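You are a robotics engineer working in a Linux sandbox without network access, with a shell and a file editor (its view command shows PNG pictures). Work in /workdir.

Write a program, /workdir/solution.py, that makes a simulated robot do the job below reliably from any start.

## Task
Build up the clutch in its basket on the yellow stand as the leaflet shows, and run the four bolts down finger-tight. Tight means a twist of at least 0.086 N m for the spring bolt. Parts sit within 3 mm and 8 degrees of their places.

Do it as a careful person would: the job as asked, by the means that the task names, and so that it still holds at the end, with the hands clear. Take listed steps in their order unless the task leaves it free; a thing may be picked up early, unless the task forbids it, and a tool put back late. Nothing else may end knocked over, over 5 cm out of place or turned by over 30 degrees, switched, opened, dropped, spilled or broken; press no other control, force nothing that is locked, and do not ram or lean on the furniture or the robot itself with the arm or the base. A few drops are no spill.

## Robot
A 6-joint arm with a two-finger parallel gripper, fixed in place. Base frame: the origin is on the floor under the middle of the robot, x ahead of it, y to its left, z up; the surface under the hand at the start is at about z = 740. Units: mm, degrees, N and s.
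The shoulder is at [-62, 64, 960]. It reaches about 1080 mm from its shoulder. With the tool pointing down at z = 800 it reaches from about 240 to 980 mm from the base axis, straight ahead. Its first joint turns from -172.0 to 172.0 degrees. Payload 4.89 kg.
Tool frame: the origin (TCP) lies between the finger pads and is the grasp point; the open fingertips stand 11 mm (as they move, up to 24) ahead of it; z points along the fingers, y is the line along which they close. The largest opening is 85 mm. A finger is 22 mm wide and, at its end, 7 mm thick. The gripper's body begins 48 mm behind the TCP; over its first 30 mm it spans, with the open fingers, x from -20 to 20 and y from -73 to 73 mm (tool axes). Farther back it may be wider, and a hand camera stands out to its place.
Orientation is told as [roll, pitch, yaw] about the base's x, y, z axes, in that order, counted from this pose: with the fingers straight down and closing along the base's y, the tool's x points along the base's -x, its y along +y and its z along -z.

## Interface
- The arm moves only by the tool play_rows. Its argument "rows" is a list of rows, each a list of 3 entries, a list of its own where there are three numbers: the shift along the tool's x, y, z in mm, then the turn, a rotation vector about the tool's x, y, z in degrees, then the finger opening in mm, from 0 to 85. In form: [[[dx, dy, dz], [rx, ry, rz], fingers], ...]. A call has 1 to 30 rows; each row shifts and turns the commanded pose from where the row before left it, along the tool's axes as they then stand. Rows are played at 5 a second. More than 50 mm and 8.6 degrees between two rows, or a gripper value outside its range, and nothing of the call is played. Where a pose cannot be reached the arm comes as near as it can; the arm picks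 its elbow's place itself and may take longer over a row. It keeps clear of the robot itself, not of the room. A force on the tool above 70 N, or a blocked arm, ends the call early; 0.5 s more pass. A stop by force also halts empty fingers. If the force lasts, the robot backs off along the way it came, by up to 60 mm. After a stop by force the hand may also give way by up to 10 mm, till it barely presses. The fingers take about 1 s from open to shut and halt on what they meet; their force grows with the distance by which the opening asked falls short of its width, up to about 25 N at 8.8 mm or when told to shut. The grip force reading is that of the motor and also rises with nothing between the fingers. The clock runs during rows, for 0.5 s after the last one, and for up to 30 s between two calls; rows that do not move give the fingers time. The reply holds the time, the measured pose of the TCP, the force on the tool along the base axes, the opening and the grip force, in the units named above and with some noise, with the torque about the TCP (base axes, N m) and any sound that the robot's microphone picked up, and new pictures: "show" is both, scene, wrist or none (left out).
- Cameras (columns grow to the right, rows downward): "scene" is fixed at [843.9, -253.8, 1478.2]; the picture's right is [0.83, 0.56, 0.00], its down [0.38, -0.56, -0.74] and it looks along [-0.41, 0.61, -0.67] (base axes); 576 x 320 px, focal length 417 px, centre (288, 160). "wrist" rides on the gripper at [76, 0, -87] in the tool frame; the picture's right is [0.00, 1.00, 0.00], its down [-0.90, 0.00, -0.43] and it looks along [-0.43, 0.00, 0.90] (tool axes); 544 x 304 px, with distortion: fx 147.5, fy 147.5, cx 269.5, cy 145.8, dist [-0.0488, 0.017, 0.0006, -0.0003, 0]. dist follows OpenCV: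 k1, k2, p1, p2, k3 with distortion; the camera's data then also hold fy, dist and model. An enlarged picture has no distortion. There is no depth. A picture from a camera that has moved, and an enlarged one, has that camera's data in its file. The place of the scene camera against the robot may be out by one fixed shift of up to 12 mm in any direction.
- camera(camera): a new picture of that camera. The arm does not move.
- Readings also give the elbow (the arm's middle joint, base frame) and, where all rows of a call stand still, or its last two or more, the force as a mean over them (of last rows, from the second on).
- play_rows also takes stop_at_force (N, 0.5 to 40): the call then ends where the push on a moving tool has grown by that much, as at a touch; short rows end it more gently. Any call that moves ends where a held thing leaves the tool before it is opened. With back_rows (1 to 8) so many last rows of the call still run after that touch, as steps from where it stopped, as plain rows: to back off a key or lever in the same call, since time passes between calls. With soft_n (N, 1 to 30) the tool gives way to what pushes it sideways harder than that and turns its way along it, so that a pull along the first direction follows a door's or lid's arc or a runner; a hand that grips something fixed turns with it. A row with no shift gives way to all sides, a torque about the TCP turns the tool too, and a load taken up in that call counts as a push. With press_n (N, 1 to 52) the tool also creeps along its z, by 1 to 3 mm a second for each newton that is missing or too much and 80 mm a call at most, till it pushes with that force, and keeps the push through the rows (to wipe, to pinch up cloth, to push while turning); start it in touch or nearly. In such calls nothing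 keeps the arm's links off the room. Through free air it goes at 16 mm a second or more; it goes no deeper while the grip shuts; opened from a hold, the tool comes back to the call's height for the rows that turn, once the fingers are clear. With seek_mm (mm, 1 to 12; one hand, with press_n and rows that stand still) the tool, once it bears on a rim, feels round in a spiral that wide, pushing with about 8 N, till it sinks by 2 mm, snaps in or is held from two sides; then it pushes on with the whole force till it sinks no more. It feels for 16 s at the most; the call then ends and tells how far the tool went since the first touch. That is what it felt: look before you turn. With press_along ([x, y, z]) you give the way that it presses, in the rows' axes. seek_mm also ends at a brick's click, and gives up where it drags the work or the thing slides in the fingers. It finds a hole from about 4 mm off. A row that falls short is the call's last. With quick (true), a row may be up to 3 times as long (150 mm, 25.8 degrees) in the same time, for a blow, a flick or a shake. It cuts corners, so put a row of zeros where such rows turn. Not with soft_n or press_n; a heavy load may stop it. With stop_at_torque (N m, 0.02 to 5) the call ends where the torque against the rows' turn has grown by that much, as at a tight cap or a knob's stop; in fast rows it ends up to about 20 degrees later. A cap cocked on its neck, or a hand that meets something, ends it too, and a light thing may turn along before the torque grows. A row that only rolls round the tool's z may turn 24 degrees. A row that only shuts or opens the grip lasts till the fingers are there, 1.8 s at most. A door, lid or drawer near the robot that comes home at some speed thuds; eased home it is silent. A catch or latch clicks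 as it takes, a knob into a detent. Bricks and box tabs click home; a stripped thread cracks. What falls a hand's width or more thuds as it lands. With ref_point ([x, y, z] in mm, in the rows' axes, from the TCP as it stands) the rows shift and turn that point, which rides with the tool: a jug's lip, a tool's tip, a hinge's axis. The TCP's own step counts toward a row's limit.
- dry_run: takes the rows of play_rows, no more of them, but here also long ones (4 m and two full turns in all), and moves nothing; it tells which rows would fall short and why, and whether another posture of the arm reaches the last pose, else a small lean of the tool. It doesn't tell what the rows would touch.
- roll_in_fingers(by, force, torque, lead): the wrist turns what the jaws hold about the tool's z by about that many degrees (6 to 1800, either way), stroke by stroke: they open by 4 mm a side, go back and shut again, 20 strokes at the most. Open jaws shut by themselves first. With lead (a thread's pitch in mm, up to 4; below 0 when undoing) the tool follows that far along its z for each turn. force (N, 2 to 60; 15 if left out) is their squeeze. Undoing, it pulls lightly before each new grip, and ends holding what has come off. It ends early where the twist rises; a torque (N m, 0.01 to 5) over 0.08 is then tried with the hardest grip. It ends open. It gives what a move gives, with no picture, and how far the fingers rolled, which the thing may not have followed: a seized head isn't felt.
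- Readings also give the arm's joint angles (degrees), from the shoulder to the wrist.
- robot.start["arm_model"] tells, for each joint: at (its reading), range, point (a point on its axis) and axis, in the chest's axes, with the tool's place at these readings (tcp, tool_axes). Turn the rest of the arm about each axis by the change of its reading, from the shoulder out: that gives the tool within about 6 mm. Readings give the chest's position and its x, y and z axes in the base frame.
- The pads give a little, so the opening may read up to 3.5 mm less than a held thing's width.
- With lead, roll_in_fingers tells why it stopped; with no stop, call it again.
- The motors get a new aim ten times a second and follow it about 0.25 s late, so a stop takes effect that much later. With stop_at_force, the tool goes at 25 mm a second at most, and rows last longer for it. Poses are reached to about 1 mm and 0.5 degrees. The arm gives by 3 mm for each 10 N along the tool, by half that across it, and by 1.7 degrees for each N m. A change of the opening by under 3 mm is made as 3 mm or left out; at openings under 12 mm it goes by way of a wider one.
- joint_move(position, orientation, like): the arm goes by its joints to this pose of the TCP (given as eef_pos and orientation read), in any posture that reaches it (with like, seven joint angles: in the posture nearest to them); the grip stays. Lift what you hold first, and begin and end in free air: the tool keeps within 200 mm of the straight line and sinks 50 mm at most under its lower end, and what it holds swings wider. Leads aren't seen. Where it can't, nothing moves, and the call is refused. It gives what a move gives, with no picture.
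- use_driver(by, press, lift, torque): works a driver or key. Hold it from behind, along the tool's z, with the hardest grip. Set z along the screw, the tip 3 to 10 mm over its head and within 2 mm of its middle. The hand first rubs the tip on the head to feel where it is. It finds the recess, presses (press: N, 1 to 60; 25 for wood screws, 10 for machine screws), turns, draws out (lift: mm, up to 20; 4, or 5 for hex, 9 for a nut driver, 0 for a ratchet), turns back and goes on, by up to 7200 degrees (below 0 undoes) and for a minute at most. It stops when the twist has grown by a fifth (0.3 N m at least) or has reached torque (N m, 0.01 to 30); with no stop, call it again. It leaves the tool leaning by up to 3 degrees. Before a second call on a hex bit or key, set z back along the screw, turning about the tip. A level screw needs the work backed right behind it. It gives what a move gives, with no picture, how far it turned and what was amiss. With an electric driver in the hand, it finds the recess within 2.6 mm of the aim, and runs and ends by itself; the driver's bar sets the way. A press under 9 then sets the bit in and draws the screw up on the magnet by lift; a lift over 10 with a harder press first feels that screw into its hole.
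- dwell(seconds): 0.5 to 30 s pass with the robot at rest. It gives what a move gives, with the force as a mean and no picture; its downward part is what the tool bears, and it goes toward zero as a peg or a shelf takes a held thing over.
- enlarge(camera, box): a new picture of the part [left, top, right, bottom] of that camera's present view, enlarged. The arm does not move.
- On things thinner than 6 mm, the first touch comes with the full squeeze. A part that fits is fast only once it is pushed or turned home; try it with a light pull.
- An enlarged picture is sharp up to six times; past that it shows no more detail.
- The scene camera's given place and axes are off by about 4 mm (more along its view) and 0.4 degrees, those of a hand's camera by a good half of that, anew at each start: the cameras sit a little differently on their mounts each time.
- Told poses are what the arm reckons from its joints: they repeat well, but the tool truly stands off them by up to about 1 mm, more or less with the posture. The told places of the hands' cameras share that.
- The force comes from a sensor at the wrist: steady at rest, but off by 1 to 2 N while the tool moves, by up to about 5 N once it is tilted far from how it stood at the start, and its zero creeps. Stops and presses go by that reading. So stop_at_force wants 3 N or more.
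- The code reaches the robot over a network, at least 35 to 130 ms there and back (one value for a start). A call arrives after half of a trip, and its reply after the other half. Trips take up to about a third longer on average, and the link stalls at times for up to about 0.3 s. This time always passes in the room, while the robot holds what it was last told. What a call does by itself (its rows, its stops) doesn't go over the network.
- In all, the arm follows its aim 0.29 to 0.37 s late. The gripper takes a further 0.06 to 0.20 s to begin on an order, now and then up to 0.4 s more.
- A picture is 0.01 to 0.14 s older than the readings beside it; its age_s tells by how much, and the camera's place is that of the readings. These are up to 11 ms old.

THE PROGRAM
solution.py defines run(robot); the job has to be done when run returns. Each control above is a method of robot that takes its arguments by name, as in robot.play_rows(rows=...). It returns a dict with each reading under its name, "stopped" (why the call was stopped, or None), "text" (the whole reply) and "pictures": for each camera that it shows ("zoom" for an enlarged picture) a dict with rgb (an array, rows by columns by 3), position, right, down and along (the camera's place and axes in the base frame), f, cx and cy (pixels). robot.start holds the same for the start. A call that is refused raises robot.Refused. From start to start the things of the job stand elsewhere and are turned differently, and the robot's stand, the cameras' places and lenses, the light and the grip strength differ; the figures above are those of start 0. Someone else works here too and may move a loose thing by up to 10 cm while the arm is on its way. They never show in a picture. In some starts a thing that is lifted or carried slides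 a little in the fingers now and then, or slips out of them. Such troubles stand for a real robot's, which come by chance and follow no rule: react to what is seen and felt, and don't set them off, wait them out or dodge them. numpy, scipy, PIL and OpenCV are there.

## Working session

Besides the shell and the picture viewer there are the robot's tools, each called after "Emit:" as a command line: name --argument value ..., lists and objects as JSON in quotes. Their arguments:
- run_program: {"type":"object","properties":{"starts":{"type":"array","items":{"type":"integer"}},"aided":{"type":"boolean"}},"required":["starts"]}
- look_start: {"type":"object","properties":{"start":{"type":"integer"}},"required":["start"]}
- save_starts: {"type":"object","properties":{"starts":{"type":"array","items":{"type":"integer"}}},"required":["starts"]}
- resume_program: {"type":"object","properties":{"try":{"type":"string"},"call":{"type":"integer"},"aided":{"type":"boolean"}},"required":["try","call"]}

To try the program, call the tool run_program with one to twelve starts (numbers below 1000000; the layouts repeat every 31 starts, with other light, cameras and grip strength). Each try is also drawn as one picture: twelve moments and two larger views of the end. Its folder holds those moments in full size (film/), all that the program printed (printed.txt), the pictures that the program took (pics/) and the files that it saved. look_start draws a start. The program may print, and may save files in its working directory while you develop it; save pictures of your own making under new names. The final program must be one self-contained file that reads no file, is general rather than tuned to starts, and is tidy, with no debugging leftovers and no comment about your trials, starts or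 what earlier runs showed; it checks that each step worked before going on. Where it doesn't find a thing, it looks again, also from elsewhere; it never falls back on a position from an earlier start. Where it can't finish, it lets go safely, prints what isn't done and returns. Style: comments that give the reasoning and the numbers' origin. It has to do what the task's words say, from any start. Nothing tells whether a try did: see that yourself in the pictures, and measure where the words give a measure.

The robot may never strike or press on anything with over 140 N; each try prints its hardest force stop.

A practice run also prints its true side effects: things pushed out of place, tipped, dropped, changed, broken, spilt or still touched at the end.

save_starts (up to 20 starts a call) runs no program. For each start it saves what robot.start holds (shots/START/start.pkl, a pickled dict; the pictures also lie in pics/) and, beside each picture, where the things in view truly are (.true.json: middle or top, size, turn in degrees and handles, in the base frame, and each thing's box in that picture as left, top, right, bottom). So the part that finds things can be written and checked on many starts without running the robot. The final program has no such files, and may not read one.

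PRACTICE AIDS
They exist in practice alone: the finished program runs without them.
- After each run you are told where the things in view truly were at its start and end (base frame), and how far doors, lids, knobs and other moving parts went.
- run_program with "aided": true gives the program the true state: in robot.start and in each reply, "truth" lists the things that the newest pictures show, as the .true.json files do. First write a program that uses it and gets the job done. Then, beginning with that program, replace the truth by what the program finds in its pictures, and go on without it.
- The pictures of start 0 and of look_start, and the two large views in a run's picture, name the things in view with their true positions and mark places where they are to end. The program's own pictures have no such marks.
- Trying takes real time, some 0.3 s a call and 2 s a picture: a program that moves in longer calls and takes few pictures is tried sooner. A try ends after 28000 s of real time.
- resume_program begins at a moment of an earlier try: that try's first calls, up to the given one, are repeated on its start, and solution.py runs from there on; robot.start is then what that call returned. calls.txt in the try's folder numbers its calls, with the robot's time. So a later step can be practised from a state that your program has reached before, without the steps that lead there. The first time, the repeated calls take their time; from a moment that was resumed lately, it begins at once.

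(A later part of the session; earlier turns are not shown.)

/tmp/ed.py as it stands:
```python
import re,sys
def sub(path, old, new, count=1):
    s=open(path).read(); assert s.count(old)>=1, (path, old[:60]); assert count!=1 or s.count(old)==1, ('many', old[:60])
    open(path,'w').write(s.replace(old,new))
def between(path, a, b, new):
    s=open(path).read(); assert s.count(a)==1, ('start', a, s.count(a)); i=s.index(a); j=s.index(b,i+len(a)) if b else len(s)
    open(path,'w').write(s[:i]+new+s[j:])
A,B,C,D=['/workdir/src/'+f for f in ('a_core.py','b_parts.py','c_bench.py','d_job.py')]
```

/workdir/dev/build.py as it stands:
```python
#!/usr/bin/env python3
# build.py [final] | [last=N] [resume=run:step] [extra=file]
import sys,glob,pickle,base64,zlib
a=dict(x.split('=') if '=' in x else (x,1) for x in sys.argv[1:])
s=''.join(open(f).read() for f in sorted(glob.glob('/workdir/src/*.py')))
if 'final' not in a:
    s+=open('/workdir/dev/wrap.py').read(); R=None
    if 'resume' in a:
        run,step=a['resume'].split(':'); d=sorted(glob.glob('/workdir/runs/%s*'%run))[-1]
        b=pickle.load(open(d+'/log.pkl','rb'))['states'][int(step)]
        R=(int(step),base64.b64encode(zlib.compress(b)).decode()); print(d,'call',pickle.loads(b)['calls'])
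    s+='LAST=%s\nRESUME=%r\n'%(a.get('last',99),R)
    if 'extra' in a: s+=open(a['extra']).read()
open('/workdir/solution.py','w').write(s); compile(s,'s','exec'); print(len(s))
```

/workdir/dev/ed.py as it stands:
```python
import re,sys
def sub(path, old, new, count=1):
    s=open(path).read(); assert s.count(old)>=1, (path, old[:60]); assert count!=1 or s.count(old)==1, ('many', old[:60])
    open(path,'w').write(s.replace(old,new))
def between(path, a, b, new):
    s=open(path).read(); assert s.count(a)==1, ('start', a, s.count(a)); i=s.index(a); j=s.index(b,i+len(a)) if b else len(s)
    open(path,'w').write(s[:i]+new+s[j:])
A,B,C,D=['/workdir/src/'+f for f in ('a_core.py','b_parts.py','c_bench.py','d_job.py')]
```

View /tmp/a.png

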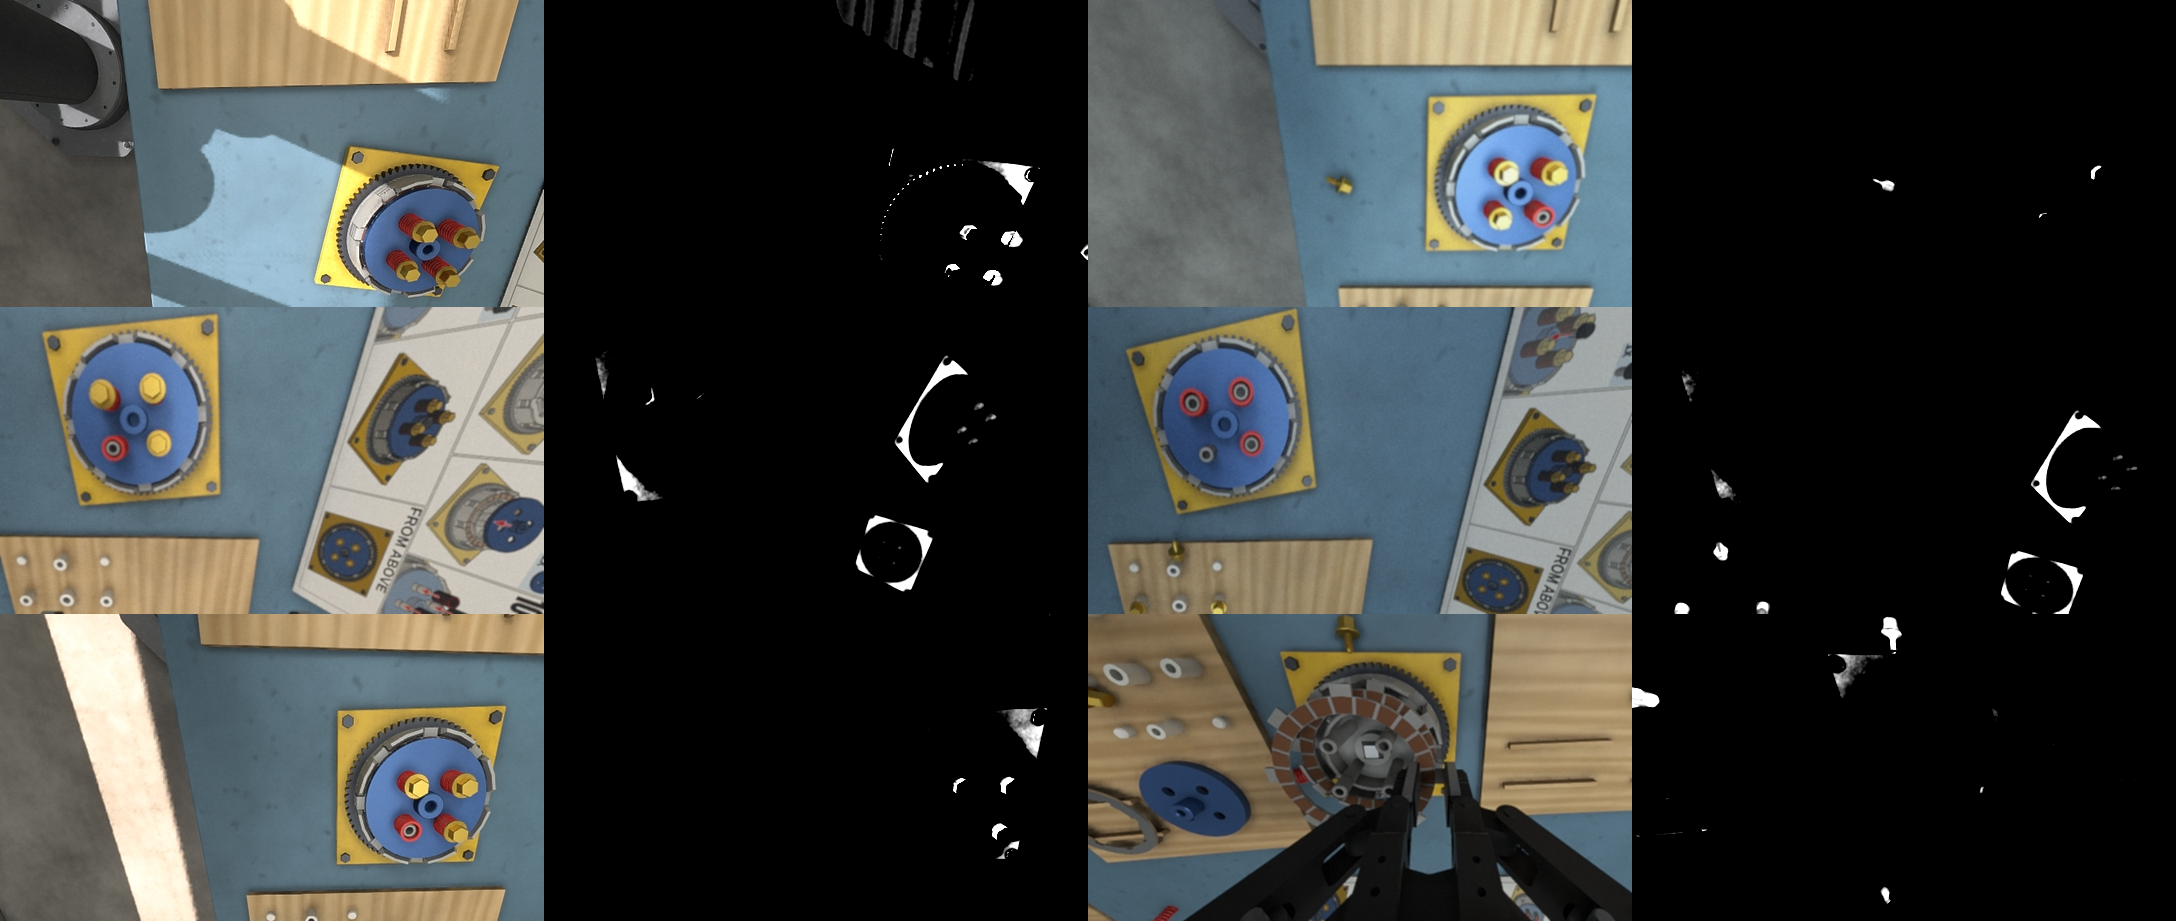

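```bash
cd /workdir; wc -l src/*.py dev/wrap.py dev/build.py dev/ld.py dev/ed.py; cat src/a_core.py
```

```text
   521 src/a_core.py
   422 src/b_parts.py
   379 src/c_bench.py
   402 src/d_job.py
   106 dev/wrap.py
    14 dev/build.py
    84 dev/ld.py
     8 dev/ed.py
  1936 total
from functools import partial
from itertools import product

import cv2
import numpy as np
from scipy.optimize import least_squares
from scipy.spatial import ConvexHull, cKDTree
from scipy.spatial.transform import Rotation

X, Y, Z = np.eye(3)


# ---------------------------------------------------------------- poses

def unit(v):
    return v / (np.linalg.norm(v, axis=-1, keepdims=True) + 1e-12)


def spin(vector):
    """The rotation matrix of a rotation vector in degrees."""
    return Rotation.from_rotvec(vector, degrees=True).as_matrix()


def spin_of(R):
    return Rotation.from_matrix(R).as_rotvec(degrees=True)


def pose(p=(0, 0, 0), R=np.eye(3)):
    T = np.eye(4)
    T[:3, :3], T[:3, 3] = R, p
    return T


def inverse(T):
    return pose(-T[:3, :3].T @ T[:3, 3], T[:3, :3].T)


def carry(T, points):
    return np.asarray(points, float) @ T[:3, :3].T + T[:3, 3]


def shifted(T, by):
    return pose(T[:3, 3] + by, T[:3, :3])


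def level(p, yaw=0.0):
    return pose(p, spin(yaw * Z))


def heading(yaw):
    return np.array([np.cos(np.radians(yaw)), np.sin(np.radians(yaw)), 0.0])


def bearing(v):
    return float(np.degrees(np.arctan2(v[1], v[0])))


def wrap(angle, period=360.0):
    return (angle + period / 2) % period - period / 2


def angle_between(a, b):
    return float(np.degrees(np.arctan2(np.linalg.norm(np.cross(a, b)), np.dot(a, b))))


def swing(a, b):
    """The shortest rotation that takes direction a to direction b."""
    axis = np.cross(a, b)
    return spin(unit(axis if np.linalg.norm(axis) > 1e-9 else X) * angle_between(a, b))


def tilt_of(T):
    return angle_between(T[:3, 2], Z)


def yaw_of(T):
    return bearing(swing(T[:3, 2], Z) @ T[:3, 0])


def apart(a, b):
    """Distance on the level."""
    return float(np.hypot(a[0] - b[0], a[1] - b[1]))


DOWN = np.diag([-1.0, 1.0, -1.0])      # the tool's axes at orientation [0, 0, 0]


def pointing(yaw, lean=0.0):
    """Tool axes with the camera looking along yaw; lean swings the fingertips that way."""
    return spin(yaw * Z) @ DOWN @ spin(-lean * Y)


# ---------------------------------------------------------------- the arm

# Lengths between the joints, read off arm_model.
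UPPER_ARM, FOREARM, WRIST_ASIDE, WRIST_LENGTH, TOOL_LENGTH = 425.0, 392.0, 133.5, 100.0, 242.0


def tip_reach(opening):
    """How far the fingertips stand ahead of the TCP. They ride on 57 mm links, which
    gives the stated 11 mm when open and 24 mm when shut."""
    return 24.3 - 57.15 + np.sqrt(57.15 ** 2 - (opening / 2 - 5.2) ** 2)


class Trouble(Exception):
    """A step did not work out; whoever catches it looks again and retries."""


class Arm:
    """T is the tool's measured pose, aim the commanded one, from which rows count."""

    def __init__(self, robot):
        self.robot = robot
        self.shoulder = np.add(robot.start["chest position"], robot.start["arm_model"]["point"][0])
        self.read(robot.start)
        self.aim, self.opening = self.T, min(85.0, self.width)

    def read(self, reply):
        R = Rotation.from_euler("xyz", reply["orientation"], degrees=True).as_matrix() @ DOWN
        self.T, self.width = pose(reply["eef_pos"], R), reply["gripper_width"]
        self.force = np.array(reply["wrist_force"], float)
        return reply

    @property
    def p(self):
        return self.T[:3, 3].copy()

    def play(self, path, rest=1, **options):
        """Goes through the poses of path and rests for some rows. Returns why it stopped, or None."""
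        path = list(path) + [path[-1] if path else self.aim] * rest
        for i in range(0, len(path), 30):
            poses = [self.aim] + path[i:i + 30]
            steps = [inverse(a) @ b for a, b in zip(poses, poses[1:])]
            reply = self.read(self.robot.play_rows(
                rows=[[s[:3, 3].tolist(), spin_of(s[:3, :3]).tolist(), float(self.opening)] for s in steps],
                **options))
            short = any(name.startswith("out of reach") for name in reply)
            self.aim = self.T if short or reply["stopped"] else poses[-1]
            if "left the tool" in (reply["stopped"] or ""):
                raise Trouble("the part slipped out of the fingers")
            if reply["stopped"]:
                return reply["stopped"]
            if short:
                raise Trouble("a pose was out of reach")
        return None

    def leg(self, a, b, step):
        """Poses from a (left out) to b, eased at both ends. The turn about the vertical
        goes the way round that the last joint's range of +-175 degrees allows."""
        def parts(T):
            lean = swing(-Z, T[:3, 2])
            azimuth = self.azimuth(T[:3, 3])
            yaw = azimuth + wrap(bearing(-(lean.T @ T[:3, 0])) - azimuth)
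            return spin_of(lean), yaw
        (lean_a, yaw_a), (lean_b, yaw_b) = parts(a), parts(b)
        shift = b[:3, 3] - a[:3, 3]
        turn = np.hypot(np.linalg.norm(lean_b - lean_a), yaw_b - yaw_a)
        count = max(1, int(np.ceil(max(np.linalg.norm(shift) / step, turn / 7.6))))
        weights = np.array([0.3, 0.7] + [1.0] * (count - 2) + [0.7, 0.3] if count > 1 else [1.0])
        return [pose(a[:3, 3] + t * shift,
                     spin(lean_a + t * (lean_b - lean_a)) @ pointing(yaw_a + t * (yaw_b - yaw_a)))
                for t in np.cumsum(weights) / weights.sum()]

    def azimuth(self, p):
        """The first joint's angle for a wrist over p."""
        v = np.asarray(p, float) - self.shoulder
        return bearing(v) - np.degrees(np.arcsin(min(1.0, WRIST_ASIDE / np.hypot(v[0], v[1]))))

    def wrist(self, T):
        """Points along the wrist's housings with the tool at T and, if the arm can't do that pose,
        the way toward one that it can do (else None)."""
        centre = T[:3, 3] - TOOL_LENGTH * T[:3, 2]
        azimuth = self.azimuth(centre)
        side = heading(azimuth + 90)
        knuckle = centre - WRIST_LENGTH * unit(np.cross(T[:3, 2], side))
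        forearm = knuckle - WRIST_ASIDE * side
        span = np.linalg.norm(forearm - self.shoulder)
        cosine = np.clip((UPPER_ARM ** 2 + span ** 2 - FOREARM ** 2) / (2 * UPPER_ARM * span), -1, 1)
        forward = 90 - np.degrees(np.arccos(cosine) + np.arctan2(forearm[2] - self.shoulder[2],
                                                                 (forearm - self.shoulder) @ heading(azimuth)))
        points = np.array([centre, (centre + knuckle) / 2, knuckle, (knuckle + forearm) / 2, forearm])
        outward = unit((T[:3, 3] - self.shoulder) * [1, 1, 0])
        # The robot keeps off its own body. By dry_run that stops the first joint at 123 degrees, leaves
        # a span of 168 mm at least, and lets the upper arm lean back by 16 degrees, less past 68.
        if azimuth > 119:
            return points, np.cross(outward, Z)
        if (span < 172 or forward < -14.5 + 0.34 * max(0.0, azimuth - 68)
                or min(apart(centre, self.shoulder), apart(T[:3, 3], self.shoulder)) < 238):
            return points, outward
        return points, -outward if span > UPPER_ARM + FOREARM - 6 else None

    def reaches(self, T):
        return self.wrist(T)[1] is None

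    def within_reach(self, T):
        """T, moved on the level as far as the arm needs."""
        for _ in range(200):
            way = self.wrist(T)[1]
            if way is None:
                break
            T = shifted(T, 3 * way)
        return T

    def move(self, *goals, step=35.0):
        """Moves through free air, skirting what the arm can't reach, and comes to rest."""
        path = []
        for start, goal in zip((self.aim,) + goals, goals):
            for T in map(self.within_reach, self.leg(start, goal, step)):
                last = path[-1] if path else self.aim
                count = int(np.linalg.norm(T[:3, 3] - last[:3, 3]) / 45) + 1
                path += [shifted(T, (last - T)[:3, 3] * i / count) for i in reversed(range(count))]
        why = self.play(path, rest=2)
        if why:
            raise Trouble("a move was cut short: " + why)

    def rise(self, by, step=7.0):
        self.move(shifted(self.aim, by * Z), step=step)

    def move_exactly(self, goal):
        """The joints' play leaves about 0.4 mm, at times 1 mm. They ignore very small steps,
        so a correction goes by way of a point 3 mm higher."""
        self.move(goal, step=8)
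        for _ in range(2):
            if apart(goal[:3, 3], self.p) > 0.45:
                aim = shifted(self.aim, (goal[:3, 3] - self.p) * [0.7, 0.7, 0])
                self.play([shifted(aim, 3 * Z), aim])

    def feel(self, by, force=4.0, step=4.0):
        """Moves by that vector unless it touches something; tells whether it did."""
        count = max(1, int(np.ceil(np.linalg.norm(by) / step)))
        return bool(self.play([shifted(self.aim, np.asarray(by) * (i + 1) / count) for i in range(count)],
                              stop_at_force=force))

    def seek(self, width):
        """Presses down lightly and feels round in a spiral that wide, till what is held sinks in."""
        self.play([], rest=2, press_n=8, seek_mm=width, press_along=(-self.T[2, :3]).tolist())
        self.aim = self.T

    def fingers(self, opening):
        self.opening = float(np.clip(opening, 0, 85))
        self.play([])
        return self.width


# ---------------------------------------------------------------- cameras

CAMERA_AT = np.array([76.0, 0.0, -87.0])      # the hand camera in the tool frame
CAMERA_AXES = np.array([[0, 1, 0], [-0.9029, 0, -0.4299], [-0.4299, 0, 0.9029]])


def camera_pose(picture):
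    u, _, vt = np.linalg.svd(np.array([picture["right"], picture["down"], picture["along"]]).T)
    return pose(picture["position"], u @ vt)


def ramp(x, low, high):
    return np.clip((x - low) / (high - low), 0, 1)


def materials(rgb, white):
    """How much each pixel looks like each material, from 0 to 1.

    Shade leaves a = log(G/R) and b = log(B/G) alone. Against the basket's grey floor
    (a, b) is about: wood (-0.16, -0.27), table (0.22, 0.14), pressure plate (0.33, 0.39),
    friction lining (-0.39, -0.29), stand (-0.17, -0.8), bolts (-0.25, -1.1), springs (-1.2, 0).
    The ramps lie halfway between these.
    """
    logs = np.log((rgb + 3) / white)
    a, b = logs[..., 1] - logs[..., 0], logs[..., 2] - logs[..., 1]
    red = ramp(-a, 0.55, 0.85)
    glare = 0.3 * ramp(rgb[..., 1], 205, 250)      # clipping turns a highlight on brass pale
    sheen = 0.7 * np.clip(a + 0.1, 0, 0.2)         # brass that mirrors the table turns olive
    gold = ramp(glare + sheen - b, 0.5, 0.72) * (1 - red)
    grey = ramp(np.hypot(a - 0.01, 0.6 * (b - 0.06)), 0.16, 0.1)
    light = rgb.mean(2) / np.percentile(rgb.mean(2), 75)
    return {"red": red, "gold": gold, "grey": grey,
            "dark": np.maximum(grey * ramp(light, 1.05, 0.8), ramp(light, 0.48, 0.36) * (1 - gold) * (1 - red)),
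            "wood": ramp(-a, 0.02, 0.08) * ramp(-b, 0.08, 0.18) * (1 - gold) * (1 - red),
            "lining": ramp(-a, 0.24, 0.32) * (1 - red) * (1 - gold),
            "blue": ramp(b, 0.22, 0.3) * ramp(a, 0.12, 0.22)}


class View:
    """An undistorted picture. mount = [shift, turn] in the camera's own axes mends its told pose."""

    def __init__(self, picture, mount=np.zeros(6), white=np.ones(3), hand=None, opening=85.0):
        self.rgb = picture["rgb"]
        self.smooth = cv2.GaussianBlur(self.rgb.astype(np.float32), (0, 0), 0.8)
        self.hue = materials(self.smooth, white.astype(np.float32))
        self.f, self.centre = picture["f"], np.array([picture["cx"], picture["cy"]])
        self.told = camera_pose(picture)
        self.hand, self.opening = hand, opening
        self.mend(mount)

    def mend(self, mount):
        self.eye = carry(self.told, mount[:3])
        self.axes = spin(mount[3:]) @ self.told[:3, :3].T

    def scale(self, point):
        """Pixels to the millimetre at that point."""
        return self.f / ((np.asarray(point, float) - self.eye) @ self.axes[2])

    def project(self, points):
        q = (np.asarray(points, float) - self.eye) @ self.axes.T
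        return q[..., :2] / np.maximum(q[..., 2:], 1.0) * self.f + self.centre

    def ray(self, pixels):
        q = (np.asarray(pixels, float) - self.centre) / self.f
        return unit(np.concatenate([q, np.ones(q.shape[:-1] + (1,))], -1) @ self.axes)

    def at_height(self, pixels, z):
        d = self.ray(pixels)
        return self.eye + d * (z - self.eye[2]) / d[..., 2:]

    def sees(self, points, margin=3):
        """Which points lie in the picture and not behind a finger or the gripper's body."""
        uv = self.project(points)
        height, width = self.rgb.shape[:2]
        seen = ((uv >= margin) & (uv < [width - 1 - margin, height - 1 - margin])).all(-1)
        if self.hand is not None:
            back = inverse(self.hand)
            eye = carry(back, self.eye)
            ray = carry(back, points) - eye
            ray[np.abs(ray) < 1e-9] = 1e-9
            for low, high in hand_boxes(self.opening):
                a, b = (low - 0.3 - eye) / ray, (high + 0.3 - eye) / ray
                enter, leave = np.minimum(a, b).max(-1), np.maximum(a, b).min(-1)
                seen &= ~((enter < leave) & (enter > 0) & (enter < 1))
        return seen

    def sample(self, image, pixels):
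        pixels = np.asarray(pixels, np.float32)
        return cv2.remap(image, pixels[..., 0], pixels[..., 1], cv2.INTER_LINEAR,
                         borderMode=cv2.BORDER_REPLICATE)


def hand_boxes(opening):
    """Pads, finger backs, links and body as boxes (low, high) in the tool frame."""
    gap, tip = opening / 2, tip_reach(opening)
    boxes = [([-38, -38, -100], [38, 38, -48])]
    for side in (1, -1):
        for half, inner, outer, rear, front in ((11, gap, gap + 7, tip - 38, tip),
                                                (8, gap + 7, gap + 12, tip - 38, tip - 10),
                                                (8, gap + 7, gap + 18, tip - 38, tip - 16),
                                                (20, min(gap, 10), gap + 22, -60, tip - 38),
                                                (14, gap + 22, max(gap + 31, 62), -70, tip - 50)):
            y = sorted((side * inner, side * outer))
            boxes.append(([-half, y[0], rear], [half, y[1], front]))
    return np.array(boxes, float)


class Eyes:
    def __init__(self, arm):
        self.arm = arm
        self.mount, self.white = np.zeros(6), np.ones(3)
        self.told = arm.robot.start["pictures"]["wrist"]
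        # The arm may still creep after a move's reply, so a picture's own camera pose says
        # best where the hand was. The start, where all is at rest, ties the two together.
        self.hand_from_camera = inverse(camera_pose(self.told)) @ arm.T

    def look(self, point, radius):
        """An enlarged hand-camera picture that holds a ball of that radius about point."""
        told = self.told
        height, width = told["rgb"].shape[:2]
        q = CAMERA_AXES @ (carry(inverse(self.arm.T), point) - CAMERA_AT) - self.mount[:3]
        middle = q[:2] / q[2] * told["f"] + [told["cx"], told["cy"]]
        half = radius * told["f"] * np.linalg.norm(q) / q[2] ** 2
        half = float(np.clip(half, height / 12, height / 2))      # six times is the most that is sharp
        middle = np.clip(middle, half, [width - half, height - half])
        reply = self.arm.robot.enlarge(camera="wrist", box=[*(middle - half).tolist(), *(middle + half).tolist()])
        picture = reply["pictures"]["zoom"]
        self.arm.T = camera_pose(picture) @ self.hand_from_camera
        return View(picture, self.mount, self.white, self.arm.T, self.arm.width)


# ---------------------------------------------------------------- fitting edge models
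# A model is an array of rows [point, tangent], in the part's own frame.

def arc(radius, z, count=48, centre=(0, 0), span=(0, 360)):
    a = np.radians(span[0] + (np.arange(count) + 0.5) / count * (span[1] - span[0]))
    return np.c_[centre[0] + radius * np.cos(a), centre[1] + radius * np.sin(a), np.full(count, z),
                 -np.sin(a), np.cos(a), np.zeros(count)]


def line(a, b, count=4):
    a, b = np.array(a, float), np.array(b, float)
    t = (np.arange(count)[:, None] + 0.5) / count
    return np.c_[a + (b - a) * t, np.tile(unit(b - a), (count, 1))]


def placed(T, edges):
    return np.c_[carry(T, edges[:, :3]), edges[:, 3:] @ T[:3, :3].T]


def repeated(times, *edges, first=0.0):
    return np.vstack([placed(level((0, 0, 0), first + 360 * i / times), np.vstack(edges)) for i in range(times)])


def find_edges(view, edges, reach, mask=None):
    """The likeliest edge within reach (pixels) of each edge point: its pixel, its normal and
    whether there is one. An edge is any step in colour or, given a mask, the way out of that."""
    uv = view.project(edges[:, :3])
    along = unit(view.project(edges[:, :3] + 0.01 * edges[:, 3:]) - uv)
    normal = np.c_[along[:, 1], -along[:, 0]]
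    offsets = np.arange(-np.ceil(reach) - 1, np.ceil(reach) + 1.01, 0.5)
    track = uv[:, None] + offsets[:, None] * normal[:, None]
    values = sum(view.sample(view.smooth if mask is None else mask, track + side * along[:, None])
                 for side in (-1.5, 0, 1.5)) / 3
    step = values[:, :-2] - values[:, 2:]
    step = np.linalg.norm(step, axis=2) if mask is None else np.maximum(30 * step, 0)
    offsets, inner = offsets[1:-1], step[:, 1:-1]
    peak = (inner >= step[:, :-2]) & (inner > step[:, 2:]) & (inner > 3.0)      # 3 levels: above the grain
    merit = np.where(peak, np.sqrt(inner) * np.exp(-0.5 * (offsets[1:-1] / (0.6 * reach)) ** 2), 0)
    i, k = np.arange(len(uv)), merit.argmax(1) + 1
    bend = step[i, k - 1] - 2 * step[i, k] + step[i, k + 1] - 1e-9
    found = offsets[k] + np.clip(0.25 * (step[i, k - 1] - step[i, k + 1]) / bend, -0.5, 0.5)
    return uv + found[:, None] * normal, normal, merit.max(1) > 0


def fit(views, model, T, spread, reaches=(3.0, 1.5, 0.8, 0.5), masks=None, about=(0, 0, 0), close=0.35):
    """Refines pose T so that the model (an array, or a function of view and pose) lies on the edges.

    spread: how far T is trusted, [mm along x, y, z, degrees about x, y, z] at the model's point about.
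    reaches: how far edges are sought in each round, in mm.
    Returns the pose and the share of the visible edge points that have an edge within close (mm).
    """
    first, weight, share = T, 1 / np.array(spread, float), 0.0
    for reach in reaches:
        matches, visible = [], 0
        for view, mask in zip(views, masks or [None] * len(views)):
            edges = model(view, T) if callable(model) else model
            edges = edges[view.sees(carry(T, edges[:, :3]))]
            if len(edges) < 4:
                continue
            scale = view.scale(carry(T, about))
            pixels = max(2.0, reach * scale)
            target, normal, found = find_edges(view, placed(T, edges), pixels, mask)
            matches.append((view, edges[found, :3], target[found], normal[found], max(0.5, pixels / 5), scale))
            visible += len(edges)
        if not matches:
            return T, 0.0
        for _ in range(6):
            middle = carry(T, about)
            H = np.diag(weight ** 2)
            g = -H @ np.r_[middle - carry(first, about), spin_of(T[:3, :3] @ first[:3, :3].T)]
            share = 0.0
            for view, points, target, normal, noise, scale in matches:
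                world = carry(T, points)
                q = (world - view.eye) @ view.axes.T
                miss = ((target - q[:, :2] / q[:, 2:] * view.f - view.centre) * normal).sum(1)
                slope = (np.c_[normal, -(normal * q[:, :2]).sum(1) / q[:, 2]] * view.f / q[:, 2:]) @ view.axes
                J = np.c_[slope, np.radians(np.cross(world - middle, slope))]
                # Cauchy weights; neighbouring points err alike, so each counts as a tenth.
                w = 0.1 / (noise ** 2 + miss ** 2)
                H, g = H + (J.T * w) @ J, g + (J.T * w) @ miss
                share += (np.abs(miss) < max(1.0, close * scale)).sum() / visible
            step = np.linalg.solve(H, g)
            T = pose(middle + step[:3], spin(step[3:])) @ shifted(T, -middle)
    return T, share


# ---------------------------------------------------------------- pictures seen from straight above

class Plan:
    """A square grid, onto which pictures are laid. It is level unless given another axis."""

    def __init__(self, centre, half, cell, axis=Z):
        ticks = np.arange(-half, half + cell / 2, cell)
        self.cell, self.xy = cell, np.dstack(np.meshgrid(ticks, ticks)) + centre[:2]
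        self.tipped = pose(centre, swing(Z, axis)) @ pose(-centre)
        self.blind = np.zeros(self.xy.shape[:2], bool)      # cells to be taken as unseen

    def points(self, z):
        return carry(self.tipped, np.dstack([self.xy, np.full(self.xy.shape[:2], z)]))

    def offsets(self, radius):
        """The x and y of a kernel's cells."""
        ticks = np.arange(-int(radius / self.cell), int(radius / self.cell) + 1) * self.cell
        return np.meshgrid(ticks, ticks)

    def lay(self, views, z, layer):
        """layer(view) at height z, each cell from the nearest view, and which cells were seen."""
        points = self.points(z)
        laid, nearest = None, np.full(points.shape[:2], np.inf)
        for view in views:
            distance = np.where(view.sees(points), np.linalg.norm(points - view.eye, axis=2), np.inf)
            image = view.sample(layer(view), np.clip(view.project(points), -9, 9999))
            laid = image if laid is None else laid
            laid[distance < nearest] = image[distance < nearest]
            nearest = np.minimum(nearest, distance)
        return laid, np.float32(np.isfinite(nearest) & ~self.blind)

    def mean(self, image, seen, kernel, least=0.7):
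        """The kernel's weighted mean about every cell; it fades where under least of it was seen."""
        kernel = (kernel / np.abs(kernel).sum()).astype(np.float32)
        total, share = (cv2.filter2D(a.astype(np.float32), -1, k, borderType=cv2.BORDER_CONSTANT)
                        for a, k in ((image * seen, kernel), (seen, np.abs(kernel))))
        return total / np.maximum(share, least)

    def band(self, inner, outer):
        r = np.hypot(*self.offsets(outer))
        return (r >= inner) & (r <= outer)

    def circles(self, rgb, seen, radii):
        """About every cell, how well the picture's edges run along circles of these radii (up to 1)."""
        logs = np.log(rgb + 10)
        gx, gy = (cv2.Sobel(logs, cv2.CV_32F, *order, scale=1 / 8) for order in ((1, 0), (0, 1)))
        cos, sin, size = (cv2.GaussianBlur(t.sum(2), (0, 0), 0.8)
                          for t in (gx ** 2 - gy ** 2, 2 * gx * gy, gx ** 2 + gy ** 2))
        size += 0.03 ** 2                                   # the wood's grain stays under 3 % a cell
        x, y = self.offsets(max(radii) + 2 * self.cell)
        ring = sum(np.exp(-((np.hypot(x, y) - r) / self.cell) ** 2) for r in radii)
        twice = 2 * np.arctan2(y, x)
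        return np.pi / 4 * (self.mean(cos / size, seen, ring * np.cos(twice))
                            + self.mean(sin / size, seen, ring * np.sin(twice)))

    def peaks(self, score, least, spacing):
        """[(score, xy)] of the local maxima, best first."""
        side = 2 * int(spacing / self.cell) + 1
        cells = np.argwhere((score >= least) & (score >= cv2.dilate(score, np.ones((side, side)))))
        return sorted(((float(score[i, j]), self.xy[i, j]) for i, j in cells), key=lambda peak: -peak[0])
```

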